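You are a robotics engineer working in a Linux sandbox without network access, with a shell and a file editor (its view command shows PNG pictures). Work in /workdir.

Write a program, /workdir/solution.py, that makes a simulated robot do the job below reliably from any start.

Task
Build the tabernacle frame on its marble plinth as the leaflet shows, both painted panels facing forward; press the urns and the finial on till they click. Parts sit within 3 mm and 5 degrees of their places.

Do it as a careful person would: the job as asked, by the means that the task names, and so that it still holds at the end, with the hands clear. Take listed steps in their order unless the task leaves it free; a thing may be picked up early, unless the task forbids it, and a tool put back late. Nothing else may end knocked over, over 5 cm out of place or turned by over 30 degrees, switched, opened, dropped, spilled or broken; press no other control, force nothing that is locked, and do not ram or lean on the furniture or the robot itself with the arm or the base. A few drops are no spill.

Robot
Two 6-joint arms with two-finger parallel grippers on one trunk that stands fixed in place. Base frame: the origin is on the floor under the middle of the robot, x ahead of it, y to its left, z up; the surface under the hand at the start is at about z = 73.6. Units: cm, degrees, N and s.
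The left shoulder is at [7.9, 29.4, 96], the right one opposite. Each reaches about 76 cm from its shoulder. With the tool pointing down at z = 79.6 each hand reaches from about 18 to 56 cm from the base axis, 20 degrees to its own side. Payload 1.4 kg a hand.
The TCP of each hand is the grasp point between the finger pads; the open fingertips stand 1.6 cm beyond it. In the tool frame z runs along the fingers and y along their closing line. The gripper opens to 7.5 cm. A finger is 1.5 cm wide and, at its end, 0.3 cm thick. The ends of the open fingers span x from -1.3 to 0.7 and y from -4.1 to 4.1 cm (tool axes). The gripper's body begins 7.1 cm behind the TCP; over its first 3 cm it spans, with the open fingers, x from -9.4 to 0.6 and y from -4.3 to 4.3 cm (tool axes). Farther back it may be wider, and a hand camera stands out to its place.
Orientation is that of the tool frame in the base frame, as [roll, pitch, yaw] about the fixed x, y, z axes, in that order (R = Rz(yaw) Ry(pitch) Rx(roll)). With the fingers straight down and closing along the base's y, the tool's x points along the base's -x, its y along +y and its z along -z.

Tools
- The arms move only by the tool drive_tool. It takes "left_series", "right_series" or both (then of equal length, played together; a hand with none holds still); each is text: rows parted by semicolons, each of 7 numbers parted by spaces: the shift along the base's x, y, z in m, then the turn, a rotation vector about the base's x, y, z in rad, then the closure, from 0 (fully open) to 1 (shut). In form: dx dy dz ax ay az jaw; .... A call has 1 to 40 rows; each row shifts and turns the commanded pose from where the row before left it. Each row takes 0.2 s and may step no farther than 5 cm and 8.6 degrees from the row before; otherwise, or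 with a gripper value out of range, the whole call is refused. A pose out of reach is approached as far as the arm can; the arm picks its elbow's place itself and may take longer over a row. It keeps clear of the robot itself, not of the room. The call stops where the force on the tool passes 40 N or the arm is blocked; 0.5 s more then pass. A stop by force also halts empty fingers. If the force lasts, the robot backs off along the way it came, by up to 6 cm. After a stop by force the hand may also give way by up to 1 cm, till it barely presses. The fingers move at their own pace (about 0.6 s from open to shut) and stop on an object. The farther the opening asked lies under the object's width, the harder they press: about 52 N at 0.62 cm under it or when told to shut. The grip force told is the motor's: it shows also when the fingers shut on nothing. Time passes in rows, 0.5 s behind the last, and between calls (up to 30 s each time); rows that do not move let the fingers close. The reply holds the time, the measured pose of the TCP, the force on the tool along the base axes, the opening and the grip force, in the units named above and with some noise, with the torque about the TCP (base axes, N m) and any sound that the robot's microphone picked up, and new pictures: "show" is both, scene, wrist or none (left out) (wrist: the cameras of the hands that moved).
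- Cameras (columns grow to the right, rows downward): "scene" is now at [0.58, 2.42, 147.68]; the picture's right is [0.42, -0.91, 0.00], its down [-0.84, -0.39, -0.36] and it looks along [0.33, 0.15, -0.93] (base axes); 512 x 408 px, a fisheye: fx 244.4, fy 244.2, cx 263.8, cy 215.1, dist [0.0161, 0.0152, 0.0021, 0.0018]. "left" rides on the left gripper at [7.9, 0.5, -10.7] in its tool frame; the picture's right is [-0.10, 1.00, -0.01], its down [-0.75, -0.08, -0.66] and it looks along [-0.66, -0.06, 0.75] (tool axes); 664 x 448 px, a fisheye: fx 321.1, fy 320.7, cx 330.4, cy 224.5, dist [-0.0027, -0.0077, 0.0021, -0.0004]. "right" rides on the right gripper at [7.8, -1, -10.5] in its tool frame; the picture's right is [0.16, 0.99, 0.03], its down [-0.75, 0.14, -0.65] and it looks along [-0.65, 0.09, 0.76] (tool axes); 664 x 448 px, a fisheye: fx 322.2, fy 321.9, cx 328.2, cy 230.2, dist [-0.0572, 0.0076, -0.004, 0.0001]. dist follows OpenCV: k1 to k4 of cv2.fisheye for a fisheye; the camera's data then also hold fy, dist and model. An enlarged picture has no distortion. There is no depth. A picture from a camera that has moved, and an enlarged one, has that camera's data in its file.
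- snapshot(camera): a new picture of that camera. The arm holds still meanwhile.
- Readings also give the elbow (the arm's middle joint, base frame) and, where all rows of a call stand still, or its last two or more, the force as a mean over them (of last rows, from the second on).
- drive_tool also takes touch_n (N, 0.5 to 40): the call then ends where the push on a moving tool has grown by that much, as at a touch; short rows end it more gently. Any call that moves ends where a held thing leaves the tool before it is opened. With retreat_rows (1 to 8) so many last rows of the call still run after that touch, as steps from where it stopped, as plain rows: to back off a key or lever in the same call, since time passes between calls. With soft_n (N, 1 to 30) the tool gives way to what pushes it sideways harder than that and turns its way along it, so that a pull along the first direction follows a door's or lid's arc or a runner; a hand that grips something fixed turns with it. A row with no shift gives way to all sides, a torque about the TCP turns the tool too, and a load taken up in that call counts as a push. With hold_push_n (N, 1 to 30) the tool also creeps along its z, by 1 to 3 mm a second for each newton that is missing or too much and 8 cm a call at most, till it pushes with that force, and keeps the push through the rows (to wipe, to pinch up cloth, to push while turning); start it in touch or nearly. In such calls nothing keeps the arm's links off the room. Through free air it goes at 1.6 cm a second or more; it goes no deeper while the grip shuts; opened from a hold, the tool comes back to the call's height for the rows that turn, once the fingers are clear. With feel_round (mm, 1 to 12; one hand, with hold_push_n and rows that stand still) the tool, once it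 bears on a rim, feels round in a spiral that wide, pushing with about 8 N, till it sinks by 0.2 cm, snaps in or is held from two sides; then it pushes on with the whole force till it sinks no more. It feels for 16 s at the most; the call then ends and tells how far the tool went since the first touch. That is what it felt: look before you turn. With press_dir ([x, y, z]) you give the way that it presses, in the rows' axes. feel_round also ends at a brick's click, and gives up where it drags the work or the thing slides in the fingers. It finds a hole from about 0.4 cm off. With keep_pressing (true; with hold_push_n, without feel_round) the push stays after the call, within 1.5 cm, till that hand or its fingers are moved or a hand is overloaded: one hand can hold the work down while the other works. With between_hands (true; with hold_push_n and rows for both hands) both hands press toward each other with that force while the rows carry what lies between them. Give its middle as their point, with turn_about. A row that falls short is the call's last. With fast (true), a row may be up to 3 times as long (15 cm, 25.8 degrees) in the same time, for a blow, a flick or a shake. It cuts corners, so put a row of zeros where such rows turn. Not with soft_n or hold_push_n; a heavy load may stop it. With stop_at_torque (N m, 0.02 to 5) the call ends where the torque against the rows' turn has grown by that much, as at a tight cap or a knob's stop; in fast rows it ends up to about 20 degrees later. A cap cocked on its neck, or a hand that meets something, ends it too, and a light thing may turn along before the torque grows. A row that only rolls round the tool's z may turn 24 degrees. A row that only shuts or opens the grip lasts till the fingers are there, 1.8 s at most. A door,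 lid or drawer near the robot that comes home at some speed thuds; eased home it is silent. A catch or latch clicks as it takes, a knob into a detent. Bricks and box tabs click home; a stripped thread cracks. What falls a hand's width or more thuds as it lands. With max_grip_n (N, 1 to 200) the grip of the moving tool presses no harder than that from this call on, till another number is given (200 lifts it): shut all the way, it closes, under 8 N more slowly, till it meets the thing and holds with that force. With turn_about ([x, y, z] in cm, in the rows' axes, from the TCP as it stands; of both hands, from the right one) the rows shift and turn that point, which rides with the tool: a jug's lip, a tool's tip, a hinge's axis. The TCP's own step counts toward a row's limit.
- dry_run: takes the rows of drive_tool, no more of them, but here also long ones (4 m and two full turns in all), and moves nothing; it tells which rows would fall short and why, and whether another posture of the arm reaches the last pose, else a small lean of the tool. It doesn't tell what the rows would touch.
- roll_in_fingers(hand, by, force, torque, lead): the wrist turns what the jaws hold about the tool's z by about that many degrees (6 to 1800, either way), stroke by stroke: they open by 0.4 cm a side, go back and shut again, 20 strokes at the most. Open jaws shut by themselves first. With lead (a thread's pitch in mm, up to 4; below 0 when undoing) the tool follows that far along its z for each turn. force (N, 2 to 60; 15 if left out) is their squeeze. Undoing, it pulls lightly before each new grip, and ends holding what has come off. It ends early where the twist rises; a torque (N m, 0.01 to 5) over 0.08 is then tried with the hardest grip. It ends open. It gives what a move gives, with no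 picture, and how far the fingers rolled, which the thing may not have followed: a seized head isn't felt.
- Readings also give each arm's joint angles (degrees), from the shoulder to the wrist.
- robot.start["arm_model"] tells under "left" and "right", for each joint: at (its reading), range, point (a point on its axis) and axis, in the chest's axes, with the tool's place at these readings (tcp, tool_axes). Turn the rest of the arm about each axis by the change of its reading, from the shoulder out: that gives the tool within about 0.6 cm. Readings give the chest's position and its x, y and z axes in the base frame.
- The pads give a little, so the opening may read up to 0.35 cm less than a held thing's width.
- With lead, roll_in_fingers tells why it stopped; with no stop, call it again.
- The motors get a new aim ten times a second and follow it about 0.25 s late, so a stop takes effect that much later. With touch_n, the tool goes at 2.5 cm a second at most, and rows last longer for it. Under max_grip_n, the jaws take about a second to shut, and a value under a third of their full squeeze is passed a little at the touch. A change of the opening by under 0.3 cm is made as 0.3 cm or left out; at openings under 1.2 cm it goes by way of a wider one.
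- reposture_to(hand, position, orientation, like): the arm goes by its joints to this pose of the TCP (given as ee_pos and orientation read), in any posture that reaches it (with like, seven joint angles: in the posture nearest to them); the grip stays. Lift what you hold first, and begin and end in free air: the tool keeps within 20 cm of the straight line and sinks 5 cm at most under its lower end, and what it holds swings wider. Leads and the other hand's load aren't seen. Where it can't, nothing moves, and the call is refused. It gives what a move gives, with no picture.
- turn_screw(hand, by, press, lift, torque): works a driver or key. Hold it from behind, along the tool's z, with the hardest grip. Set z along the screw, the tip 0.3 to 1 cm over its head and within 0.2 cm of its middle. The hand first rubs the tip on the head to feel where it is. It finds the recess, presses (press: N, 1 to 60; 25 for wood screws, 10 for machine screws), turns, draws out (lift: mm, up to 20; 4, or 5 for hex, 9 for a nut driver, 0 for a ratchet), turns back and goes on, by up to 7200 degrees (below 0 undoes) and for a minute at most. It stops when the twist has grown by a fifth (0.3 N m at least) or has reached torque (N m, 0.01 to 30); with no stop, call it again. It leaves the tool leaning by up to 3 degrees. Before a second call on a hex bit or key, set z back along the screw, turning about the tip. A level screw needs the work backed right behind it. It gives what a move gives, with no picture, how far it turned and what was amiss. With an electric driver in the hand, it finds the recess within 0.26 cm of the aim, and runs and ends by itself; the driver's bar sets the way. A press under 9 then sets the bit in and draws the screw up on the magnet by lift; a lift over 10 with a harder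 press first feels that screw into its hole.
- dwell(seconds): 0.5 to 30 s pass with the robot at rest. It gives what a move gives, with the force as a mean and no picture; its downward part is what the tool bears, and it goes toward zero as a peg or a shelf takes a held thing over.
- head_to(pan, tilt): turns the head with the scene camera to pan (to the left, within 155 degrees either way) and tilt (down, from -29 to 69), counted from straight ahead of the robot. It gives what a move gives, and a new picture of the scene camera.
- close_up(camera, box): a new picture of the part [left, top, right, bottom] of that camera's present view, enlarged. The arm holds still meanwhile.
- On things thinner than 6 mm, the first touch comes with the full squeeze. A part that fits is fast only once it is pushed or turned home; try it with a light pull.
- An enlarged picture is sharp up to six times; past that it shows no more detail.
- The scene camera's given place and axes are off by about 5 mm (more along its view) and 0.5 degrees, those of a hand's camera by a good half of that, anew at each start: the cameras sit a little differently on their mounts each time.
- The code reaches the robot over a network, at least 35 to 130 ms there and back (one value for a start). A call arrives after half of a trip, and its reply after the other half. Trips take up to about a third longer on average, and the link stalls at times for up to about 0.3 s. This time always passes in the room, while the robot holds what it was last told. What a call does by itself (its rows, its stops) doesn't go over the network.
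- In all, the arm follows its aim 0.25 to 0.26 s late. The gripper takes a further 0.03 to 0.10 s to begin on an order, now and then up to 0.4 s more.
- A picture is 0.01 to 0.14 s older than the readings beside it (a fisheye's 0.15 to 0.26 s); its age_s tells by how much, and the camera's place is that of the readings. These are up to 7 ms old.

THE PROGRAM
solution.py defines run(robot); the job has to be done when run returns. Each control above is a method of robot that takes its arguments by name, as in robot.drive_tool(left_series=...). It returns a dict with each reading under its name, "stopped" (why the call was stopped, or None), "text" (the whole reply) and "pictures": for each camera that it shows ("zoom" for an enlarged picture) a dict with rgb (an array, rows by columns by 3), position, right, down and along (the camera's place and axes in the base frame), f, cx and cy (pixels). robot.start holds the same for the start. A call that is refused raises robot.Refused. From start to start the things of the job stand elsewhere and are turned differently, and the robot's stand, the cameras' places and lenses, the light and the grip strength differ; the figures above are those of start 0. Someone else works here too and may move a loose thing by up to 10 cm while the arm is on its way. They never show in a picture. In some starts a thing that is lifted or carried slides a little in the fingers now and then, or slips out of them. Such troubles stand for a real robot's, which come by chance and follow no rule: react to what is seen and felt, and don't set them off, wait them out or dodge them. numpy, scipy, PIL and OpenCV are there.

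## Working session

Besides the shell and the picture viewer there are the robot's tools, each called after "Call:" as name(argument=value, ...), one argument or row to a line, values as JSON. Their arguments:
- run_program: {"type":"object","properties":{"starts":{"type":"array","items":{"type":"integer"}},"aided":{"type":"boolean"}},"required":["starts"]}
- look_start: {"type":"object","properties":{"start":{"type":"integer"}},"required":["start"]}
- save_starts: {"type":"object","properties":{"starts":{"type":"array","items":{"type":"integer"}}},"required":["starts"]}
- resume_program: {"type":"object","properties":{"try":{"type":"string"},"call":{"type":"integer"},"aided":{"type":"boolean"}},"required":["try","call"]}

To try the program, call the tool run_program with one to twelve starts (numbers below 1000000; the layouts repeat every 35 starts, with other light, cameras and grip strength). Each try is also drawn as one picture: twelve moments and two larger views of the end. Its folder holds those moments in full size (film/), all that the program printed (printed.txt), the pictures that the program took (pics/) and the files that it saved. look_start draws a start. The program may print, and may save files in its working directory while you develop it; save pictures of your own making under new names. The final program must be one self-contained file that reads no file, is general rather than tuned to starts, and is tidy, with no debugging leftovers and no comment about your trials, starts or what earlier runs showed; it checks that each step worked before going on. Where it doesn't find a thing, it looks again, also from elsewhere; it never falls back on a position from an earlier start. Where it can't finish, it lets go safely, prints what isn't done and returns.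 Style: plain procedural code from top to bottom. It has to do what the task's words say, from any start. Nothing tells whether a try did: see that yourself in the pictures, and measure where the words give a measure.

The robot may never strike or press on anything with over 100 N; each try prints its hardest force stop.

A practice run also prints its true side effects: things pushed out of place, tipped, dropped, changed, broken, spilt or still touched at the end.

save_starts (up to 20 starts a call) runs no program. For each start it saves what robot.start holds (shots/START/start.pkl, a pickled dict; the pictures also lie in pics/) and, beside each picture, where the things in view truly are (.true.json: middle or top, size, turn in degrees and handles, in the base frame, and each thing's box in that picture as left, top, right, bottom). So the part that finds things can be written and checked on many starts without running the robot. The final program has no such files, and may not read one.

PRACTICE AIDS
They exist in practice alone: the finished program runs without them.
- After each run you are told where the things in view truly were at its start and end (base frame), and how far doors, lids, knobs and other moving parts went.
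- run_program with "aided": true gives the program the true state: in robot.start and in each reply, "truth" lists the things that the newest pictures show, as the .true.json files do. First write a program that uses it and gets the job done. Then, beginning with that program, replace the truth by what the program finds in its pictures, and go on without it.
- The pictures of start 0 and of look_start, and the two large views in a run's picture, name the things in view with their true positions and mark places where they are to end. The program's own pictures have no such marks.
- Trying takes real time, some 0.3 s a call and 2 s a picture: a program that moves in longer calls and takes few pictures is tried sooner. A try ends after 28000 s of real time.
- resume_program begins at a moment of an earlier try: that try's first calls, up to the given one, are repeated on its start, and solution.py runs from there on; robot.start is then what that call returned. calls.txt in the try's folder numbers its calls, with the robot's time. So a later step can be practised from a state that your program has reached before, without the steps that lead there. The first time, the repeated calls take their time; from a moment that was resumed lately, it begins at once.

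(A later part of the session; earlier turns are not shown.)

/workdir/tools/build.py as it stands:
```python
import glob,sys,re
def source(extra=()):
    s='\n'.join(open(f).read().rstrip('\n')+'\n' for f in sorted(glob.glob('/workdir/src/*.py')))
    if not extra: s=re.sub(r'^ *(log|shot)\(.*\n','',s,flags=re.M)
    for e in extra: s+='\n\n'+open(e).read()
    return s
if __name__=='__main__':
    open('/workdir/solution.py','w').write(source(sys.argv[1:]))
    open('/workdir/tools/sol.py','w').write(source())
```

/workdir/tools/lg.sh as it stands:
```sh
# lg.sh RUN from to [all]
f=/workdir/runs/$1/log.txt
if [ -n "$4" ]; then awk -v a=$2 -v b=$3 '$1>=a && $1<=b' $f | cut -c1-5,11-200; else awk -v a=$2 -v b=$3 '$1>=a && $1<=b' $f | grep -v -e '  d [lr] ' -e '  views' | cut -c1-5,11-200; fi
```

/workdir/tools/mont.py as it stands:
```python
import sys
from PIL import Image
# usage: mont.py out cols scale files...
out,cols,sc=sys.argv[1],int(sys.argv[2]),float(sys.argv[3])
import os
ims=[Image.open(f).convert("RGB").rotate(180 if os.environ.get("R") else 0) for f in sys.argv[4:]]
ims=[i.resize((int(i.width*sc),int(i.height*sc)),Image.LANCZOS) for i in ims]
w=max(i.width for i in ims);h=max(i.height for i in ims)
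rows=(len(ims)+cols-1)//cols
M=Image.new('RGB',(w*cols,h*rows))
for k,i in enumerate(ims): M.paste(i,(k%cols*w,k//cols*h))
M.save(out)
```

```bash
cd /workdir && cat src/30_camera.py src/40_fit.py src/50_find.py
```

```text
# ---------------------------------------------------------------- pictures

# Brightness and two hues; the hues weigh more, as shadows leave them alone.
TONES = np.float32([[0.22, 0.22, 0.22], [1.0, -1.0, 0.0], [0.5, 0.5, -1.0]]).T


def camera_pose(picture):
    axes = np.stack([picture['right'], picture['down'], picture['along']], 1)
    return pose(Rotation.from_matrix(axes).as_matrix(), picture['position'])


def make_view(picture, camera, balls=np.zeros((0, 4))):
    """A picture made ready for fitting. The camera is a dict that holds its pose; the balls stand for the arms."""
    rgb = cv2.GaussianBlur(picture['rgb'].astype(np.float32), (0, 0), 0.8) + 30
    return {'camera': camera, 'balls': balls, 'size': np.array(rgb.shape[1::-1]), 'dist': picture.get('dist'),
            'focal': np.array([picture['f'], picture.get('fy', picture['f'])]),
            'centre': np.array([picture['cx'], picture['cy']]) - 0.5, 'rgb': rgb, 'tones': np.log(rgb) @ TONES}


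def mosaic(tiles, focal=950):
    """One picture from enlarged pictures that share their camera's axes."""
    corners = np.array([(np.outer((0, 1), t['rgb'].shape[1::-1]) - [t['cx'], t['cy']]) * focal / t['f'] for t in tiles])
    low = corners[:, 0].min(0)
    size = (corners[:, 1].max(0) - low).astype(int)
    total = np.zeros((size[1], size[0], 4), np.float32)
    for tile, corner in zip(tiles, corners[:, 0] - low):
        ratio = focal / tile['f']
        feather = np.outer(*(np.bartlett(n) for n in tile['rgb'].shape[:2]))[..., None]
        total += cv2.warpAffine(np.dstack([tile['rgb'] * feather, feather]).astype(np.float32),
                                np.c_[ratio * np.eye(2), corner + (ratio - 1) / 2], size)
    return dict(tiles[0], rgb=total[..., :3] / np.maximum(total[..., 3:], 1e-9), f=focal, cx=-low[0], cy=-low[1])


def eye_of(view):
    return view['camera']['pose'][:3, 3]


def lens_stretch(view, off):
    return 1 + sum(k * np.minimum(off, 1.3) ** (2 * n + 2) for n, k in enumerate(view['dist']))


def project(view, points):
    local = moved(inverse(view['camera']['pose']), points)
    if view['dist'] is None:
        flat = local[..., :2] / np.maximum(local[..., 2:], 1e-3)
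    else:
        off = np.arctan2(length(local[..., :2]), local[..., 2])
        flat = unit(local[..., :2]) * (off * lens_stretch(view, off))[..., None]
    return view['centre'] + view['focal'] * flat


def sight_lines(view, pixels):
    flat = (np.asarray(pixels) - view['centre']) / view['focal']
    if view['dist'] is not None:
        off = bent = length(flat)
        for _ in range(4):
            off = bent / lens_stretch(view, off)
        flat = unit(flat) * np.tan(np.minimum(off, 1.5))[..., None]
    return unit(flat @ view['camera']['pose'][:3, :2].T + view['camera']['pose'][:3, 2])


def on_level(view, pixels, z):
    """Where the sight lines through the pixels meet a height."""
    lines = sight_lines(view, pixels)
    return eye_of(view) + lines * (z - eye_of(view)[2]) / np.minimum(lines[..., 2:], -0.01)


def in_frame(view, pixels, border=3):
    inside = ((pixels > border) & (pixels < view['size'] - 1 - border)).all(-1)
    if view['dist'] is not None:
        inside &= length((pixels - view['centre']) / view['focal']) < 0.98
    return inside


def sample(image, pixels):
    flat = pixels.reshape(-1, 2).astype(np.float32)
    padded = np.resize(flat, (len(flat) // 1024 + 1, 1024, 2)) if len(flat) else np.zeros((1, 1, 2), np.float32)
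    values = cv2.remap(image, padded, None, cv2.INTER_LINEAR, borderMode=cv2.BORDER_REPLICATE)
    return values.reshape(-1, *image.shape[2:])[:len(flat)].reshape(pixels.shape[:-1] + image.shape[2:])


def hidden(eye, points, things, balls):
    """Which of the points have one of the things or balls between them and the eye."""
    far = length(points - eye)
    rays = (points - eye) / far[:, None]

    def shadowed(spheres):
        middles, radii = spheres[:, :3] - eye, spheres[:, 3]
        depth = rays @ middles.T
        return (dot(middles, middles) - depth ** 2 < radii ** 2) & (depth - radii < far[:, None]) & (depth > -radii)

    covered = shadowed(balls[length(balls[:, :3] - eye) > balls[:, 3] + 1.5] + [0, 0, 0, 0.2]).any(1)
    spheres = np.array([[*middle_of(thing), thing['shape']['radius']] for thing in things]).reshape(-1, 4)
    for thing, near in zip(things, shadowed(spheres).T):
        near = np.flatnonzero(near & ~covered)
        if len(near):
            normals, offsets = thing['shape']['planes'][..., :3], thing['shape']['planes'][..., 3]
            outside = normals @ ((eye - thing['pose'][:3, 3]) @ thing['pose'][:3, :3]) + offsets
            rate = normals @ (rays[near] @ thing['pose'][:3, :3]).T + 1e-12
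            meet = -outside[..., None] / rate
            enter = np.where(rate < 0, meet, 0.0).max(1)
            leave = np.where(rate > 0, meet, np.inf).min(1)
            covered[near] = (np.minimum(leave, far[near]) - enter > 0.08).any(0)
    return covered


def middle_of(thing):
    return moved(thing['pose'], thing['shape']['middle'])


def visible(view, points, things):
    """The numbers of those points that a view shows."""
    keep = np.flatnonzero(in_frame(view, project(view, points)))
    return keep[~hidden(eye_of(view), points[keep], things, view['balls'])] if len(keep) else keep


def contour(thing, eye):
    """Points, tangents and weights of the edges that a thing turns to an eye, and the way out of its outline."""
    eye = moved(inverse(thing['pose']), eye)
    point, tangent, first, second, bevel = np.split(thing['shape']['edges'], [3, 6, 9, 12], 1)
    sight = unit(eye - point)
    facing = np.sort([dot(first, sight), dot(second, sight)], 0)
    between, across = unit(first + second), unit(np.cross(tangent, sight))
    outline = facing[0] < 0
    across = across * (np.sign(dot(across, between)) * outline)[:, None]
    point = point + bevel * np.where(outline[:, None], across, between)
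    bend = dot(first, second)
    weight = np.where(outline | (bend > 0.999), 1.0, 0.3 * (bend < 0.75)) * (facing[1] > 0.12)
    in_shade = np.minimum(first @ thing['pose'][2, :3], second @ thing['pose'][2, :3]) < -0.9
    weight *= np.where((np.abs(facing[0]) < 0.06) | in_shade, 0.3, 1)
    points, tangents, weights, ways_out = [point], [tangent], [weight], [across]
    centre, radius, outward, upward = np.split(thing['shape']['flanks'], [3, 4, 5], 1)
    level = (eye - centre) * [1, 1, 0]
    cosine = (radius - upward * (eye - centre)[:, 2:] / outward) / length(level)[:, None]
    for side in (-1, 1):
        out = cosine * unit(level) + side * np.sqrt(np.maximum(1 - cosine ** 2, 0)) * np.cross(Z, unit(level))
        points.append(centre + radius * out)
        tangents.append(outward * Z - upward * out)
        weights.append(1.0 * (np.abs(cosine[:, 0]) < 0.9))
        ways_out.append(outward * out + upward * Z)
    weights = np.concatenate(weights)
    shown, axes = np.flatnonzero(weights), thing['pose'][:3, :3]
    return (moved(thing['pose'], np.vstack(points)[shown]), np.vstack(tangents)[shown] @ axes.T, weights[shown],
            np.vstack(ways_out)[shown] @ axes.T)


def seen_contour(view, thing, things):
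    found = contour(thing, eye_of(view))
    keep = visible(view, found[0], things)
    return [column[keep] for column in found]


def seen_skin(view, thing, things):
    """Points and paints of the surface that a view shows."""
    skin = thing['shape']['skin']
    points, normals = moved(thing['pose'], skin[:, :3]), skin[:, 3:6] @ thing['pose'][:3, :3].T
    facing = np.flatnonzero((dot(normals, unit(eye_of(view) - points)) > 0.3) & (skin[:, 6] != PLAIN))
    keep = facing[visible(view, points[facing], things)]
    return points[keep], skin[keep, 6].astype(int)


def pixel_normals(view, points, tangents):
    pixels = project(view, points)
    along = unit(project(view, points + 0.01 * tangents) - pixels)
    return pixels, along[:, ::-1] * [1, -1]


def edge_candidates(view, pixels, normals, reach, count=4):
    """Offsets along each normal at which the picture has an edge running the right way, and their strengths."""
    steps = np.arange(-reach - 2, reach + 3)
    along = normals[:, ::-1] * [1, -1]
    line = pixels[:, None] + steps[:, None] * normals[:, None]
    before, on, after = (sample(view['rgb'], line + k * along[:, None]) for k in (-1.5, 0, 1.5))
    profile = (before + on + after) / 3
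    slope = (profile[:, 2:] - profile[:, :-2]) / 2
    left, peak, right, sideways = (length(change / profile[:, 2:-2] @ TONES) for change in
                                   (slope[:, :-2], slope[:, 1:-1], slope[:, 2:], (after - before)[:, 2:-2] / 3))
    vertex = 0.5 * (right - left) / np.maximum(2 * peak - left - right, 1e-6)
    strength = np.where((np.abs(vertex) < 0.75) & (peak > 0.012) & (peak > 1.5 * sideways), peak, 0)
    strength[:, 1:][strength[:, :-1] > 0] = 0
    offset = steps[2:-2] + vertex * (strength > 0)
    top = np.argsort(-strength, 1)[:, :count]
    return np.take_along_axis(offset, top, 1), np.take_along_axis(strength, top, 1)


def edge_field(view, blur):
    """Edge directions as doubled angles, nearly independent of contrast."""
    fields = view.setdefault('fields', {})
    if blur not in fields:
        gx, gy = (cv2.Sobel(view['tones'], cv2.CV_32F, 1 - k, k, scale=1 / 8) for k in range(2))
        xx, yy, xy = dot(gx, gx), dot(gy, gy), dot(gx, gy)
        fields[blur] = cv2.GaussianBlur(np.dstack([xx - yy, 2 * xy]) / (xx + yy + 0.03 ** 2)[..., None], (0, 0), blur)
    return fields[blur]


def best_shift(view, found, blur, reach):
    """How well a contour covers the edges when best shifted, by up to so many pixels, and that shift."""
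    points, tangents, weights = (column[::len(column) // 300 + 1] for column in found[:3])
    pixels, normals = pixel_normals(view, points, tangents)
    doubled = np.stack([normals[:, 0] ** 2 - normals[:, 1] ** 2, 2 * normals[:, 0] * normals[:, 1]], 1)
    count = int(reach / blur) + 1
    shifts = blur * np.mgrid[-count:count + 1, -count:count + 1].reshape(2, -1).T
    scores = np.einsum('snk,nk->s', sample(edge_field(view, blur), pixels + shifts[:, None]), doubled * weights[:, None])
    scores = scores / (weights.sum() + 5) - 1e-4 * length(shifts)
    return scores.max(), shifts[scores.argmax()]


def best(entries):
    return max(entries, key=lambda entry: entry[0])

# ---------------------------------------------------------------- fitting poses to edges

def among(item, items):
    return any(item is other for other in items)


def without(items, *dropped):
    return [item for item in items if not among(item, dropped)]


def freedom(members, centre, shifts, turns, axes=np.eye(3)):
    """Things and cameras that may move as one, by about so many cm along and degrees about the axes."""
    basis = np.zeros((6, 6))
    basis[:3, :3], basis[3:, 3:] = axes * shifts, axes * np.radians(turns)
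    return {'members': members, 'centre': np.array(centre), 'basis': basis}


def edge_matches(view, thing, things, spread):
    """For each contour point: how its edge moves with it in pixels per cm, the miss in pixels, and a weight."""
    points, tangents, weights, ways_out = seen_contour(view, thing, things)
    if len(points) < 5:
        return None
    pixels, normals = pixel_normals(view, points, tangents)
    rates = dot(project(view, points[:, None] + 0.01 * np.eye(3)) - pixels[:, None], normals[:, None]) / 0.01
    blur = np.maximum(spread * length(rates), 0.7)
    offsets, strengths = edge_candidates(view, pixels, normals, min(int(3 * np.median(blur)) + 1, 90))
    likely = strengths / (strengths + 0.06) * np.exp(-0.5 * (offsets / blur[:, None]) ** 2)
    top = np.arange(len(points)), likely.argmax(1)
    close = (strengths[top] > 0) & (np.abs(offsets[top]) < 0.8 + 0.05 * length(rates))
    trust = weights * likely[top] / (likely.sum(1) + 0.15) / (0.25 + (0.02 * length(rates)) ** 2 + 0.05 * blur ** 2)
    return {'points': points, 'rates': rates, 'misses': offsets[top], 'trust': trust / 10,
            'shown': weights.sum(), 'matched': weights @ close}


def fit(views, targets, things, freedoms, spreads):
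    """Move the freedoms' members till the targets' contours lie on the views' edges; gives the covariance."""
    amounts = np.zeros(6 * len(freedoms))
    for spread in spreads:
        normal, pull = np.eye(len(amounts)), -amounts
        for view, thing in itertools.product(views, targets):
            found = edge_matches(view, thing, things, spread)
            if found is not None:
                slopes = np.zeros((len(found['points']), len(amounts)))
                for k, free in enumerate(freedoms):
                    sense = among(thing, free['members']) - among(view['camera'], free['members'])
                    if sense:
                        levers = np.cross(found['points'] - free['centre'], found['rates'])
                        slopes[:, 6 * k:6 * k + 6] = sense * np.hstack([found['rates'], levers]) @ free['basis']
                normal = normal + slopes.T @ (slopes * found['trust'][:, None])
                pull = pull + slopes.T @ (found['trust'] * found['misses'])
        steps = np.linalg.solve(normal, pull)
        amounts = amounts + steps
        for free, step in zip(freedoms, steps.reshape(-1, 6)):
            twist = free['basis'] @ step
            for member in free['members']:
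                member['pose'] = shift(twist[:3]) @ turn(np.degrees(twist[3:]), free['centre']) @ member['pose']
            free['centre'] = free['centre'] + twist[:3]
    return inverse(normal)


def agreement(views, targets, things):
    """The share of the targets' visible contour that lies on edges, and the number of visible samples."""
    found = [edge_matches(view, thing, things, 0.04) for view in views for thing in targets]
    shown = sum(f['shown'] for f in found if f)
    return sum(f['matched'] for f in found if f) / max(shown, 1), shown


def swing_into_line(view, targets, things, degrees):
    """Turn a view's camera by up to so many degrees, till the contours roughly cover the edges."""
    found = group_contour(view, targets, things)
    camera, start, tried = view['camera'], view['camera']['pose'], []
    for roll in 1.5 * np.arange(-(degrees // 1.5), degrees // 1.5 + 1):
        camera['pose'] = start @ turn(roll * Z)
        score, offset = best_shift(view, found, 2, np.radians(degrees) * view['focal'][0])
        right, down = np.degrees(offset / view['focal'])
        tried.append((score, camera['pose'] @ turn([down, -right, 0])))
    camera['pose'] = best(tried)[1]


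def group_contour(view, group, things):
    return [np.concatenate(column) for column in zip(*(seen_contour(view, thing, things) for thing in group))]


def slide_into_line(view, group, others, reach, yaws):
    """Slide things on their level, by up to so many cm, till their contours roughly cover the edges."""
    middle, tried = middle_of(group[0]), []
    pixels = reach * view['focal'][0] / length(middle - eye_of(view))
    for yaw in yaws:
        trial = [dict(thing, pose=turn(yaw * Z, middle) @ thing['pose']) for thing in group]
        score, offset = best_shift(view, group_contour(view, trial, others + trial), int(pixels / 16) + 1, pixels)
        place = on_level(view, project(view, middle) + offset, middle[2])
        tried.append((score, shift(place - middle) @ turn(yaw * Z, middle)))
    for thing in group:
        thing['pose'] = best(tried)[1] @ thing['pose']

# ---------------------------------------------------------------- finding things

HUES = {GOLD: (76, 32), BLUE: (250, 28), RED: (30, 22), MARBLE: (186, 30), SKY: (220, 50)}
GOOD_MATCH = 0.5


def find_mat(world, view, level):
    """Find the mat by its pale border, taking it to lie at that height, and the table's end on its right."""
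    ridges = np.minimum(cv2.morphologyEx(view['tones'] @ np.float32([1.5, 0, 1]), cv2.MORPH_TOPHAT, np.ones((15, 15))), 0.15)
    step = 0.3
    lines = np.arange(-85, 85, step), np.arange(-55, 55, step)
    grid = np.dstack(np.meshgrid(*lines, [0]))
    tried = []
    for yaw in np.arange(-115, -65, 0.7):
        frame = shift([52, 0, level]) @ turn(yaw * Z)
        seen = sample(ridges, project(view, moved(frame, grid)))
        sums = [seen.sum(k) for k in range(2)]
        sums = [row - np.convolve(row, np.ones(15) / 15, 'same') for row in sums]
        for scale in np.arange(0.86, 1.1, 0.0025):
            apart = np.round((MAT_SIZE - MAT_BORDER) * scale / step).astype(int)
            pairs = [np.sqrt(np.maximum(row[n:], 0) * np.maximum(row[:-n], 0)) for row, n in zip(sums, apart)]
            middle = [line[pair.argmax()] + n * step / 2 for line, pair, n in zip(lines, pairs, apart)]
            tried.append((sum(map(np.max, pairs)), scale, frame @ shift([*middle, 0])))
    _, world['scale'], at = best(tried)
    mat = world['mat'] = {'pose': at, 'shape': shape(mat_pieces()[0], world['scale'])}
    fit([view], [mat], [], [freedom([mat], at[:3, 3], 1, [0.5, 0.5, 1])], (0.6, 0.5, 0.4, 0.3, 0.2, 0.15, 0.1, 0.1, 0.05))
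    levelling = turn(np.degrees(np.cross(mat['pose'][:3, 2], Z)), eye_of(view))
    for item in (mat, view['camera']):
        item['pose'] = levelling @ item['pose']
    across = MAT_SIZE[0] / 2 + np.arange(1, 30, 0.5)
    strip = np.dstack(np.meshgrid(across, np.arange(-22, 22), [-MAT_THICKNESS])) * world['scale']
    hues = np.median(sample(view['tones'], project(view, moved(mat['pose'], strip))), 0)[:, 1:]
    world['wall'] = across[np.append(length(hues[:-1] - hues[0]) > 0.1, True).argmax()]
    furnish(world)
    return agreement([view], [mat], world['fixtures'])[0] > 0.4


def paint_maps(world, view):
    """For each paint, how much each pixel looks like it; the mat's grey is the reference."""
    if 'paints' not in view:
        pixels = np.dstack(np.meshgrid(*(np.arange(1.5, n, 4) for n in view['size'])))
        points = on_level(view, pixels, world['mat']['pose'][2, 3])
        outside, hues = beyond_mat(world, points).max(-1), sample(view['tones'], pixels)[..., 1:]

        def bare(where):
            some = slice(None, None, where.sum() // 2000 + 1)
            return hues[where][some][visible(view, points[where][some], blockers(world))]

        on_mat, on_table = bare(outside < -2), bare((outside > -0.5) & (outside < 3))
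        if len(on_mat) > 100:
            view['camera']['grey'][:] = np.median(on_mat, 0)
        grey = view['camera']['grey']
        off_mat = cv2.resize(outside.astype(np.float32), view['size']) > -1
        maps = []
        for direction, width in map(np.radians, HUES.values()):
            axes = np.float32([[np.cos(direction), np.sin(direction)], [-np.sin(direction), np.cos(direction)]])
            along, across = np.moveaxis((view['tones'][..., 1:] - grey) @ axes.T, -1, 0)
            table_tint = np.percentile((on_table - grey) @ axes[0], 90) if len(on_table) > 50 else 0.3 * axes[0, 1]
            least = np.where(off_mat, np.float32(np.clip(table_tint + 0.04, 0.05, 0.42)), np.float32(0.05))
            maps.append(np.clip((along - least) / 0.08, 0, 1)
                        * np.clip((along * float(np.tan(width)) - np.abs(across)) / 0.05 + 0.5, 0, 1))
        view['paints'] = maps
    return view['paints']


def painted(maps, pixels, paints):
    """The maps' values at the pixels, each in its own paint."""
    values = np.zeros(pixels.shape[:-1], np.float32)
    for paint in set(paints):
        values[..., paints == paint] = sample(maps[paint], pixels[..., paints == paint, :])
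    return values


def main_paint(form):
    return int(form['skin'][0, 6])


def fringe(view, points, ways_out):
    """Points just outside an outline."""
    apart = 0.15 + 3 * length(points - eye_of(view)) / view['focal'][0]
    return (points + apart[:, None] * ways_out)[length(ways_out) > 0.5]


def likeness(world, views, thing, others):
    """From 0 to 1: how well the views bear out a thing's pose, by its edges and paints."""
    things, inside, around = others + [thing], [], []
    for view in views:
        maps = paint_maps(world, view)
        points, paints = seen_skin(view, thing, things)
        inside.append(painted(maps, project(view, points), paints))
        points, _, _, ways_out = seen_contour(view, thing, things)
        beside = on_level(view, project(view, fringe(view, points, ways_out)), world['mat']['pose'][2, 3] + 0.05)
        around.append(sample(maps[main_paint(thing['shape'])], project(view, beside[visible(view, beside, things)])))
    inside, around = np.concatenate(inside), np.concatenate(around)
    matched, shown = agreement(views, [thing], things)
    filled, spilt = (inside.sum() + 0.5) / (len(inside) + 1), around.sum() / (len(around) + 5)
    return matched * shown / (shown + 3) * np.sqrt(filled) * (1 - spilt)


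def blobs(world, view):
    """Patches of paint that the known things leave unexplained, and maps that count for and against each paint."""
    maps, step, known = paint_maps(world, view), 3, world['parts'] + world['fixtures']
    some = np.max([m[1::step, 1::step] for m in maps], 0) > 0.5
    pixels = np.argwhere(some)[:, ::-1] * step + 1
    points = on_level(view, pixels, world['mat']['pose'][2, 3] - MAT_THICKNESS)
    explained = np.zeros(some.shape, np.uint8)
    explained[some] = ~in_frame(view, pixels) | hidden(eye_of(view), points, known, view['balls'])
    explained = cv2.dilate(explained, np.ones((3, 3)))
    some[some] = beyond_mat(world, points).max(1) < 10
    some = ndimage.binary_fill_holes(ndimage.binary_opening(some & (explained == 0), np.ones((2, 2))))
    labels, count = ndimage.label(some)
    cells = np.argwhere(some)
    patches = [cells[labels[some] == k + 1, ::-1] * step - 0.5 for k in range(count)]
    weight = 1 - cv2.resize(explained.astype(np.float32), view['size'])
    return patches, [(2 * m - 1) * weight for m in maps]


def on_edge(world, place):
    return -0.6 < beyond_mat(world, place).max() < 1.8


def stances(world, kind, rests, place):
    """For each way of resting at a place, the orientations through a full turn."""
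    form, mat = world['shapes'][kind], world['mat']['pose']
    side = beyond_mat(world, place).argmax()
    outward = mat[:3, side] * np.sign((place - mat[:3, 3]) @ mat[:3, side])
    for rest, tilt in itertools.product(rests, (0, 15, 30) if on_edge(world, place) else (0,)):
        folds = FOLDS[kind] if abs(turn(rest)[2, 2]) > 0.99 else 1
        radius = length(moved(turn(rest), form['corners'] - form['middle'])[:, :2]).max()
        yaws = np.linspace(0, 360 / folds, int(8 * radius / folds) + 2, endpoint=False) if folds else [0]
        yield [(turn(tilt * np.cross(Z, outward)) @ turn(yaw * Z) @ turn(rest))[:3, :3] for yaw in yaws]


def resting_freedom(world, thing, doubt=1):
    middle, shifts, turns = middle_of(thing), [0.7, 0.7, 0.003], [0.01, 0.01, 12]
    if moved(thing['pose'], thing['shape']['corners'])[:, 2].min() > world['mat']['pose'][2, 3] + 0.8:
        shifts, turns = [0.4, 0.4, 0.2], [3, 3, 8]
    elif on_edge(world, middle):
        shifts, turns = [0.7, 0.7, 0.1], [5, 5, 12]
    return freedom([thing], middle, doubt * np.array(shifts), doubt * np.array(turns))


def proposals(world, view, kind, rests, patch, votes):
    """The few poses in which a kind of part would best cover a patch."""
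    form, level, centre = world['shapes'][kind], world['mat']['pose'][2, 3], patch.mean(0)
    shifts = (patch - centre)[np.random.default_rng(0).permutation(len(patch))[:700], None]
    open_view, found = dict(view, balls=np.zeros((0, 4))), []
    for turns in stances(world, kind, rests, on_level(view, centre, level + 0.8)):
        ring = []
        for axes in turns:
            height = level - ((form['corners'] - form['middle']) @ axes[2]).min()
            thing = {'shape': form, 'pose': pose(axes, on_level(view, centre, height) - axes @ form['middle'])}
            points, paints = seen_skin(open_view, thing, [])
            rims, _, _, ways_out = contour(thing, eye_of(view))
            beside = fringe(view, rims, ways_out)
            beside = beside[~hidden(eye_of(view), 2 * beside - eye_of(view), [thing], open_view['balls'])]
            some = np.random.default_rng(0).permutation(len(points))[:60]
            scores = (painted(votes, project(view, points[some]) + shifts, paints[some]).sum(1) / max(len(some), 10)
                      - 0.6 * sample(votes[main_paint(form)], project(view, beside[::len(beside) // 40 + 1]) + shifts).mean(1))
            ring.append((scores.max(), axes, centre + shifts[scores.argmax(), 0], height))
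        found += [entry for k, entry in enumerate(ring) if entry[0] >= max(ring[k - 1][0], ring[(k + 1) % len(ring)][0], 0.45)]
    for _, axes, pixel, height in sorted(found, key=lambda entry: -entry[0])[:2 + len(rests) + len(found) // 4]:
        thing = {'kind': kind, 'shape': form}
        for _ in range(2):
            thing['pose'] = settled(world, form, axes, on_level(view, pixel, height))
            height = middle_of(thing)[2]
        yield thing


def best_match(world, views, kinds, known, patch, votes, any_rest):
    """The part, of these kinds, that explains a patch of the first view best."""
    view, matches = views[0], [{'score': 0}]
    far = length(on_level(view, patch.mean(0), world['mat']['pose'][2, 3]) - eye_of(view))
    for kind in kinds:
        form = world['shapes'][kind]
        area = (sample(votes[main_paint(form)], patch) > 0).sum() * (3 * far / view['focal'][0]) ** 2
        if area > 0.2 * form['size'].max() * min(form['size'][:2]):
            for thing in proposals(world, view, kind, RESTS[kind][:None if any_rest else 1], patch, votes):
                for reach in (6, 0.9) if main_paint(form) == MARBLE else (0.9,):
                    slide_into_line(view, [thing], known, reach, np.linspace(-1, 1, 7) * min(90 / form['size'].max(), 24))
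                fit(views, [thing], known + [thing], [resting_freedom(world, thing)], (0.1, 0.3, 0.25, 0.15, 0.07, 0.04))
                matches.append(dict(thing, score=likeness(world, views, thing, known)))
    return max(matches, key=lambda match: match['score'])


def missing_kinds(world):
    return [kind for kind, count in COUNT.items() if sum(part['kind'] == kind for part in world['parts']) < count]


def find_parts(world, view):
    """Add to the world what the view shows of the missing parts, the surest and likeliest first."""
    any_rest = False
    while missing_kinds(world):
        count, (patches, votes) = len(world['parts']), blobs(world, view)
        matches = [best_match(world, [view], missing_kinds(world), blockers(world), patch, votes, any_rest)
                   for patch in patches]
        matches = sorted((m for m in matches if m['score'] > GOOD_MATCH), key=lambda match: -match['score'])
        for match in matches:
            apart = gaps(table(middle_of(match), 0), world['parts'], 1)[0] > 0
            if apart and match['score'] > matches[0]['score'] - 0.2 and match['kind'] in missing_kinds(world):
                world['parts'].append(match)
        if len(world['parts']) == count:
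            if any_rest:
                return
            any_rest = True
```

```bash
cd /workdir && bash tools/lg.sh 031_start9 95 135; ls runs/031_start9 | grep -e 'o01[0-2]'
```

```text
  95      low -0.40 [ 0.11  0.06 -0.14] [ 0.2  0.  -0. ] [-1.  2.  9.]
  99    look left [27. 45. 82. 40. 98. 35.] m0.80 d0.10 a0.19
  99     seen [0.89 0.1  0.37 0.75] [0.06 0.01 0.  ] [ 0.21  0.36 -0.53]
  99  dump pedestal
 100  == pedestal 8 right True w3.5 tilt 10 10
 102    look right [ -5.  32. 101.  34.  92.   8.] m0.81 d0.23 a0.68
 104    look right [ -6.  40. 100.  30.  92.   8.] m0.88 d0.04 a0.39
 110    look right [-6. 36. 99. 33. 93.  8.] m0.81 d0.11 a0.27
 111    held pedestal m0.99 [-0.15 -0.01 -0.06] [0.09 0.19 0.19] w 3.47
 113    look right [50. 52. 64. 54. 97. 36.] m0.81 d0.14 a0.38
 114    held pedestal m0.87 [ 0. -0.  0.] [0. 0. 0.] w 3.47
 116    look right [50. 54. 65. 51. 96. 36.] m0.83 d0.28 a0.15
 117    held pedestal m0.89 [ 0. -0.  0.] [0. 0. 0.] w 3.47
 119    look right [50. 55. 64. 51. 96. 36.] m0.84 d0.23 a0.17
 120    held pedestal m0.89 [ 0. -0.  0.] [0. 0. 0.] w 3.47
 120      hov [0. 0. 0.] [ 0.01 -0.05  0.03] [ 0.  -0.1 -0.1] sight 14
 121      low 0.32 [ 0.02 -0.04  0.81] [ 0.1  0.1 -0. ] [-0.  0.  3.]
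 122      wig      [ 0.01 -0.04  0.8 ] [0.2 0.1 0.1] [-2. -2.  2.]
 125    look right [50. 55. 64. 51. 96. 36.] m0.84 d0.21 a0.17
 126    held pedestal m0.90 [ 0. -0.  0.] [0. 0. 0.] w 3.47
 126      hov [-0.15 -0.04  0.  ] [ 0.05  0.1  -0.02] [ 0.1  0.1 -0.2] sight 14
 128    look right [50. 55. 64. 51. 96. 36.] m0.84 d0.25 a0.17
 129    held pedestal m0.90 [ 0. -0.  0.] [0. 0. 0.] w 3.47
 129      hov [-0.15 -0.04  0.  ] [-0.06 -0.09  0.03] [-0.2  0.1  0.2] sight 14
 131    look right [50. 55. 64. 51. 96. 36.] m0.84 d0.20 a0.16
 132    held pedestal m0.89 [ 0. -0.  0.] [0. 0. 0.] w 3.47
 132      hov [-0.15 -0.04  0.  ] [ 0.01  0.1  -0.02] [ 0.1 -0.2 -0.1] sight 14
 134    look right [50. 55. 64. 51. 96. 36.] m0.84 d0.21 a0.16
 135    held pedestal m0.90 [ 0. -0.  0.] [0. 0. 0.] w 3.47
 135      hov [-0.15 -0.04  0.  ] [ 0.02 -0.1   0.02] [-0.1  0.  -0.1] sight 14
o0111_pedestal.jpg
o0111_pedestal_s.jpg
o0114_pedestal.jpg
o0114_pedestal_s.jpg
o0117_pedestal.jpg
o0117_pedestal_s.jpg
o0120_pedestal.jpg
o0120_pedestal_s.jpg
o0126_pedestal.jpg
o0126_pedestal_s.jpg
o0129_pedestal.jpg
o0129_pedestal_s.jpg
```

View /workdir/runs/031_start9/o0120_pedestal.jpg

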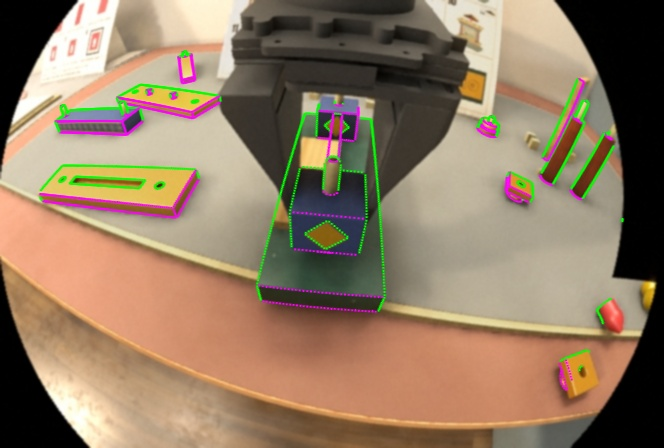

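View /workdir/runs/031_start9/o0120_pedestal_s.jpg

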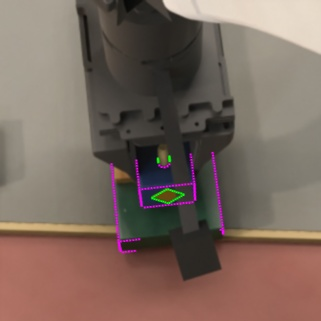

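```bash
cd /workdir && bash tools/lg.sh 031_start9 45 100 ; ls runs/031_start9 | grep -e 'o00[4-9]' | tr '\n' ' '
```

```text
  46    look left [  9.  72.  41.  47.  49. -76.] m0.74 d0.64 a0.19
  51    look left [ 10.  72.  35.  52.  50. -75.] m0.75 d0.67 a0.43
  52    held apron m0.99 [-0.32 -0.05 -0.25] [0.31 1.34 0.38] w 0.67
  54    look left [ 38.  27. 114.   8. 118.  40.] m0.84 d0.07 a0.15
  54    held apron m0.95 [-0.09  0.03 -0.08] [0.04 0.26 0.  ] w 0.67
  56    look left [ 38.  29. 118.  -0. 118.  41.] m0.85 d0.12 a0.24
  56    held apron m1.00 [0. 0. 0.] [-0.  0.  0.] w 0.67
  58    look left [ 38.  31. 117.  -1. 118.  41.] m0.86 d0.08 a0.20
  58    held apron m1.00 [0. 0. 0.] [-0.  0.  0.] w 0.67
  58      hov [0. 0. 0.] [ 0.06 -0.06  0.02] [-0.1 -0.   0.2] sight 10
  59      low -0.24 [-0.03 -0.01  0.02] [0.1 0.1 0.1] [-2.  2.  4.]
  60      low -0.40 [-0.02  0.    0.01] [0.1 0.1 0.1] [-1.  1.  4.]
  64    look left [ 42.  26. 120.   4. 120.  44.] m0.87 d0.14 a0.12
  64     seen [0.88 0.72 0.74 0.75] [-0.01 -0.01 -0.  ] [-0.   -0.08  0.02]
  64  dump pedestal
  64  == pedestal 9 left True w3.5 tilt 20 20
  66    look left [46. 49. 71. 36. 94. 17.] m0.84 d0.13 a0.14
  68    look left [46. 56. 68. 33. 93. 16.] m0.82 d0.13 a0.14
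  74    look left [46. 55. 64. 38. 92. 15.] m0.81 d0.09 a0.17
  75    held pedestal m0.99 [-0.02 -0.01  0.08] [ 0.17 -0.02  0.38] w 3.47
  77    look left [25. 46. 75. 39. 99. 33.] m0.80 d0.26 a0.29
  78    held pedestal m0.84 [0. 0. 0.] [-0. -0. -0.] w 3.47
  80    look left [24. 46. 77. 36. 99. 34.] m0.81 d0.16 a0.11
  81    held pedestal m0.82 [0. 0. 0.] [-0. -0. -0.] w 3.47
  83    look left [25. 47. 79. 35. 99. 34.] m0.80 d0.15 a0.07
  84    held pedestal m0.84 [0. 0. 0.] [-0. -0. -0.] w 3.47
  84      hov [0. 0. 0.] [ 0.09 -0.04  0.06] [-0.2 -0.   0.2] sight 10
  86    look left [ 25.  46.  78.  34. 100.  34.] m0.78 d0.20 a0.13
  87    held pedestal m0.82 [0. 0. 0.] [-0. -0. -0.] w 3.47
  87      hov [0. 0. 0.] [ 1.   -0.11  0.98] [-0.3 -2.1  0.1] sight 10
  89    look left [ 25.  47.  78.  33. 100.  34.] m0.79 d0.24 a0.32
  90    held pedestal m0.84 [0. 0. 0.] [-0. -0. -0.] w 3.47
  90      hov [0. 0. 0.] [ 1.24 -0.07  0.74] [-0.5 -2.6  0.3] sight 10
  92    look left [ 25.  46.  79.  34. 100.  34.] m0.78 d0.27 a0.42
  93    held pedestal m0.84 [0. 0. 0.] [-0. -0. -0.] w 3.47
  93      hov [0. 0. 0.] [0.86 0.05 0.73] [-0.2 -1.9  0.3] sight 10
  94      low 0.32 [ 0.12  0.09 -0.05] [0.2 0.1 0. ] [1. 1. 6.]
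  95      low -0.40 [ 0.11  0.06 -0.14] [ 0.2  0.  -0. ] [-1.  2.  9.]
  99    look left [27. 45. 82. 40. 98. 35.] m0.80 d0.10 a0.19
  99     seen [0.89 0.1  0.37 0.75] [0.06 0.01 0.  ] [ 0.21  0.36 -0.53]
  99  dump pedestal
 100  == pedestal 8 right True w3.5 tilt 10 10
o0052_apron.jpg o0052_apron_s.jpg o0054_apron.jpg o0056_apron.jpg o0058_apron.jpg o0064_after.jpg o0075_pedestal.jpg o0075_pedestal_s.jpg o0078_pedestal.jpg o0078_pedestal_s.jpg o0081_pedestal.jpg o0081_pedestal_s.jpg o0084_pedestal.jpg o0084_pedestal_s.jpg o0087_pedestal.jpg o0087_pedestal_s.jpg o0090_pedestal.jpg o0090_pedestal_s.jpg o0093_pedestal.jpg o0093_pedestal_s.jpg o0099_after.jpg 
```

```bash
cd /workdir && bash tools/lg.sh 031_start9 82 99 all | grep -v views; cd runs/031_start9 && python ../../tools/mont.py /workdir/v/a.png 3 0.8 o0084_pedestal.jpg o0087_pedestal.jpg o0090_pedestal.jpg o0093_pedestal.jpg o0099_after.jpg o0087_pedestal_s.jpg
```

```text
  82        d l F 13 [-0.73 -0.5  -1.22] miss [0.09 0.02 0.08] 0.2 [ 1. -1.  0.] [25. 47. 79. 35. 99. 34.] 
  83    look left [25. 47. 79. 35. 99. 34.] m0.80 d0.15 a0.07
  84    held pedestal m0.84 [0. 0. 0.] [-0. -0. -0.] w 3.47
  84      hov [0. 0. 0.] [ 0.09 -0.04  0.06] [-0.2 -0.   0.2] sight 10
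  85        d l F 13 [-0.09  0.   -0.08] miss [ 0.83 -0.11  0.93] 2.0 [1. 0. 2.] [ 25.  46.  78.  34. 100.  34.] 
  86    look left [ 25.  46.  78.  34. 100.  34.] m0.78 d0.20 a0.13
  87    held pedestal m0.82 [0. 0. 0.] [-0. -0. -0.] w 3.47
  87      hov [0. 0. 0.] [ 1.   -0.11  0.98] [-0.3 -2.1  0.1] sight 10
  88        d l F 13 [-0.91  0.05 -1.  ] miss [ 1.08 -0.06  0.74] 2.5 [2. 0. 3.] [ 25.  46.  79.  33. 100.  34.] 
  89    look left [ 25.  47.  78.  33. 100.  34.] m0.79 d0.24 a0.32
  90    held pedestal m0.84 [0. 0. 0.] [-0. -0. -0.] w 3.47
  90      hov [0. 0. 0.] [ 1.24 -0.07  0.74] [-0.5 -2.6  0.3] sight 10
  91        d l F 13 [-1.12 -0.01 -0.8 ] miss [0.69 0.06 0.71] 1.8 [2. 1. 5.] [25. 46. 79. 34. 99. 34.] 
  92    look left [ 25.  46.  79.  34. 100.  34.] m0.78 d0.27 a0.42
  93    held pedestal m0.84 [0. 0. 0.] [-0. -0. -0.] w 3.47
  93      hov [0. 0. 0.] [0.86 0.05 0.73] [-0.2 -1.9  0.3] sight 10
  94        d l T 11 [ 0.   -0.05 -1.99] miss [-0.66  0.02 -0.39] 2.1 [1. 1. 6.] [25. 49. 79. 32. 99. 34.] 
  94      low 0.32 [ 0.12  0.09 -0.05] [0.2 0.1 0. ] [1. 1. 6.]
  95        d l T 6 [-0.   -0.01 -0.72] miss [-0.67 -0.01  0.23] 2.0 [-1.  2.  9.] [25. 49. 80. 32. 99. 34.] 
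  95      low -0.40 [ 0.11  0.06 -0.14] [ 0.2  0.  -0. ] [-1.  2.  9.]
  96        d l F 4 [-0.67 -0.01  0.23] miss [-0.03 -0.04  0.02] 0.5 [-4.  3.  7.] [25. 49. 79. 33. 99. 34.] 
  97        d l F 3 [0. 0. 0.] miss [-0.69  0.05 -0.62] 1.5 [-1.  2.  6.] [25. 50. 79. 33. 98. 34.] 
  98        d l F 8 [-1.36 -0.33  4.28] miss [-1.89  0.38 -2.37] 4.6 [ 4. -2. -1.] [27. 46. 82. 40. 98. 35.] 
  99    look left [27. 45. 82. 40. 98. 35.] m0.80 d0.10 a0.19
  99     seen [0.89 0.1  0.37 0.75] [0.06 0.01 0.  ] [ 0.21  0.36 -0.53]
  99  dump pedestal
```

View /workdir/v/a.png

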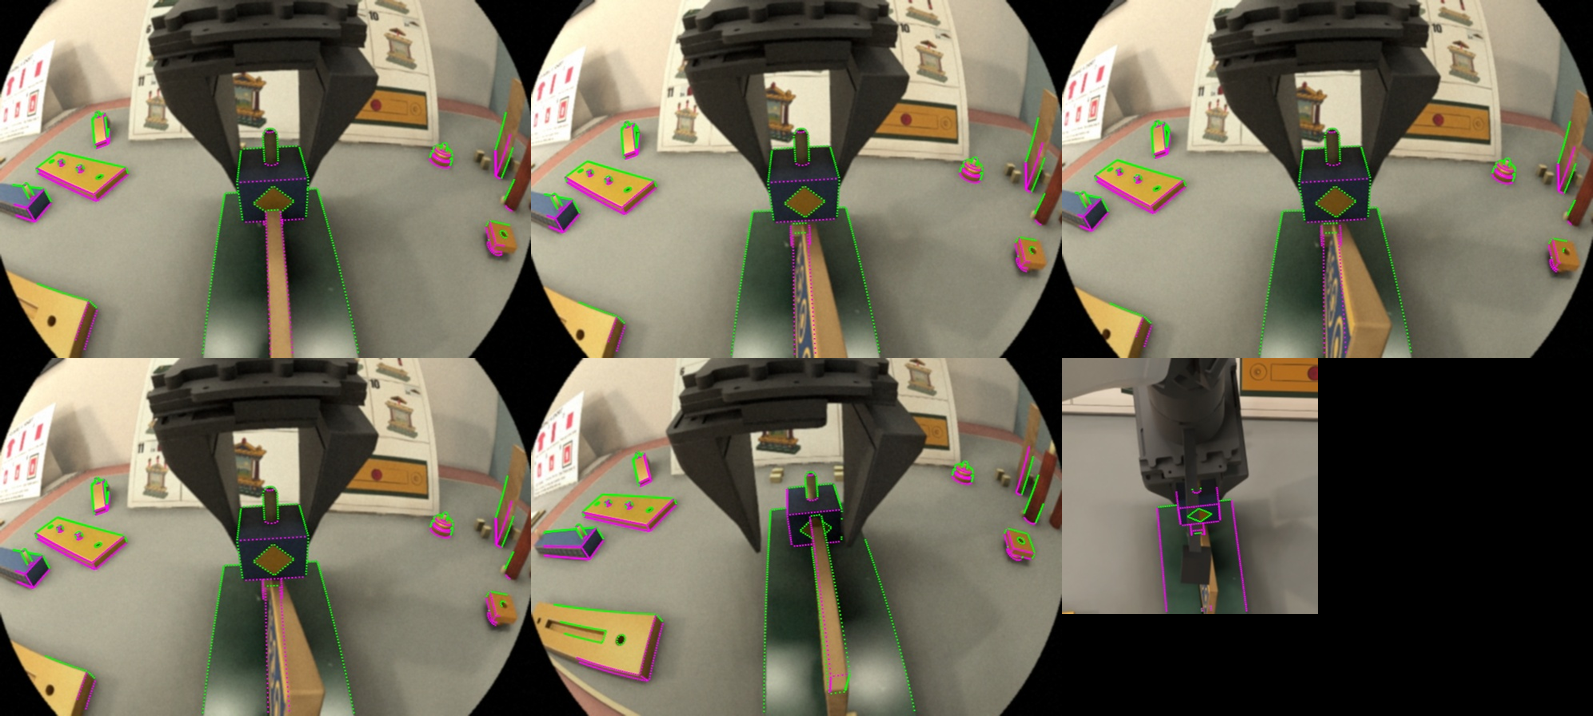

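```bash
cd /workdir; cat tools/dev.py; python tools/sum.py 031_start12 031_start14; ls runs/031_start12 | grep -e '^w' | tr '\n' ' '; ls runs/031_start14 | grep -e '^w' | tr '\n' ' '
```

```text
import sys,pickle,os,time,json,glob; sys.path.insert(0,'/workdir/tools')
import build; open('/workdir/tools/sol.py','w').write(build.source())
from sol import *
import sol,lay
np.set_printoptions(precision=2,suppress=True,linewidth=200)
KIND={'marble plinth':'plinth','blue pedestal':'pedestal','column base':'base','red column':'column','column capital':'capital','blue apron panel':'apron','gilt sill':'sill','landscape panel':'landscape','blue frieze':'frieze','gilt cornice':'cornice','gilt pediment':'pediment','gilt urn':'urn','red finial':'finial'}
SC=np.load('/workdir/v/scales.npy')*.9955
PIECES=kit_pieces()
def true_things(truth,s):
    out=[]
    for t in truth:
        if t['tilt'] or t['name'] not in KIND: continue
        k=KIND[t['name']];sh=shape(PIECES[k],SC[s%35])
        out.append(dict(kind=k,shape=sh,pose=shift(t['centre'][:2]+[t['foot_top_z'][0]])@turn(t['yaw']*Z)))
    return out
def rgb_of(view):
    return np.clip(view['rgb']-30,0,255).astype(np.uint8)
def draw(view,things,occ,sc=1):
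    im=cv2.resize(rgb_of(view)[...,::-1],None,fx=sc,fy=sc,interpolation=cv2.INTER_CUBIC)
    for t in things:
        p,_,w,_=seen_contour(view,t,occ)
        for u,k in zip(project(view,p),w): cv2.circle(im,tuple(np.round(((u+.5)*sc-.5)*8).astype(int)),4,(0,255,0) if k>.5 else (255,0,255),-1,cv2.LINE_AA,3)
    return im
def sheet(ims,cols,out='/workdir/v/a.png'):
    h=max(i.shape[0] for i in ims);w=max(i.shape[1] for i in ims)
    M=np.zeros((h*((len(ims)+cols-1)//cols),w*cols,3),np.uint8)
    for k,i in enumerate(ims): M[k//cols*h:k//cols*h+i.shape[0],k%cols*w:k%cols*w+i.shape[1]]=i
    cv2.imwrite(out,M)
def label(im,t): 
    im=np.ascontiguousarray(im);cv2.putText(im,str(t),(3,15),0,.5,(0,0,0),3);cv2.putText(im,str(t),(3,15),0,.5,(0,255,0));return im
def load_world(path):
    w=pickle.load(open('/workdir/runs/'+path+'.pkl','rb'))[0];furnish(w);return w
def load_pic(path):
    p=json.load(open('/workdir/runs/'+path+'.json'));p['rgb']=cv2.imread('/workdir/runs/'+path+'.png')[...,::-1];return p
def pic_at(run,call):
    calls=[l.split() for l in open(f'/workdir/runs/{run}/calls.txt')]
    ids=[int(c[0]) for c in calls if c[3] in('snapshot','close_up','head_to')]
    files=sorted((f for f in glob.glob(f'/workdir/runs/{run}/pics/*.png') if '/000_' not in f),key=lambda f:int(f.split('/')[-1].split('_')[0]))
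    return load_pic(files[ids.index(call)-len(ids)][len('/workdir/runs/'):-4])
def with_grips(w):
    w['grips']={k:grips(k,w['shapes'][k],w['scale']) for k in PINCHES};return w
def view_at(run,c):
    w=load_world('%s/k%04d'%(run,c));p=pic_at(run,c)
    arm=min(w['arms'],key=lambda a:length((a['read']@a['mount'])[:3,3]-p['position']))
    v=locate_hand(w,arm,p);arm['read']=camera_pose(p)@inverse(arm['mount']);arm['joints']=solve_joints(arm,arm['read'])[0];trim_to(arm,v['camera'])
    return w,arm,v
031_start12: {12 miss urn} {42 miss } apron/r pedes/r~
   [106 Setback: no hand can bring the pedestal to its seat] {116 miss }
   [116 Setback: no hand can bring the pedestal to its seat] {125 miss }
   [125 Setback: no hand can bring the pedestal to its seat] {134 miss }
   [134 Setback: no hand can bring the pedestal to its seat] {143 miss }
   [143 Setback: no hand can bring the pedestal to its seat] {152 miss }
   [152 Setback: no hand can bring the pedestal to its seat] {161 miss }
   [161 Setback: no hand can bring the pedestal to its seat] 
  END 161  276s open [('pedestal', 7.5, 2, 1.2), ('sill', 0, 5, 2), ('base', -7.5, 6.2, 0.8), ('base', 7.
031_start14: {12 miss } apron/l pedes/l pedes/l sill/l base/l base/l colum/l colum/l
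   [270 Setback: the painted side of the landscape is not clear] {280 miss }
   [282 Setback: the painted side of the landscape is not clear] {292 miss } +lands/r lands/l capit/l capit/l** friez/l corni/l pedim/lp
   [485 Setback: no hand can bring the finial to its seat] {495 miss }
   [495 Setback: no hand can bring the finial to its seat] {504 miss }
   [504 Setback: no hand can bring the finial to its seat] {513 miss }
   [513 Setback: no hand can bring the finial to its seat] {522 miss }
   [522 Setback: no hand can bring the finial to its seat] {531 miss }
   [531 Setback: no hand can bring the finial to its seat] {540 miss }
   [540 Setback: no hand can bring the finial to its seat] 
  END 540  889s open [('finial', 0, 25.4, 0.9), ('urn', -8.3, 21.8, 0.9), ('urn', 8.3, 21.8, 0.9)]
w0042.pkl w0079.pkl w0106.pkl w0116.pkl w0125.pkl w0134.pkl w0143.pkl w0152.pkl w0161.pkl w0039.pkl w0068.pkl w0091.pkl w0126.pkl w0157.pkl w0181.pkl w0210.pkl w0236.pkl w0267.pkl w0280.pkl w0292.pkl w0316.pkl w0343.pkl w0367.pkl w0399.pkl w0426.pkl w0456.pkl w0485.pkl w0495.pkl w0504.pkl w0513.pkl w0522.pkl w0531.pkl w0540.pkl 
```

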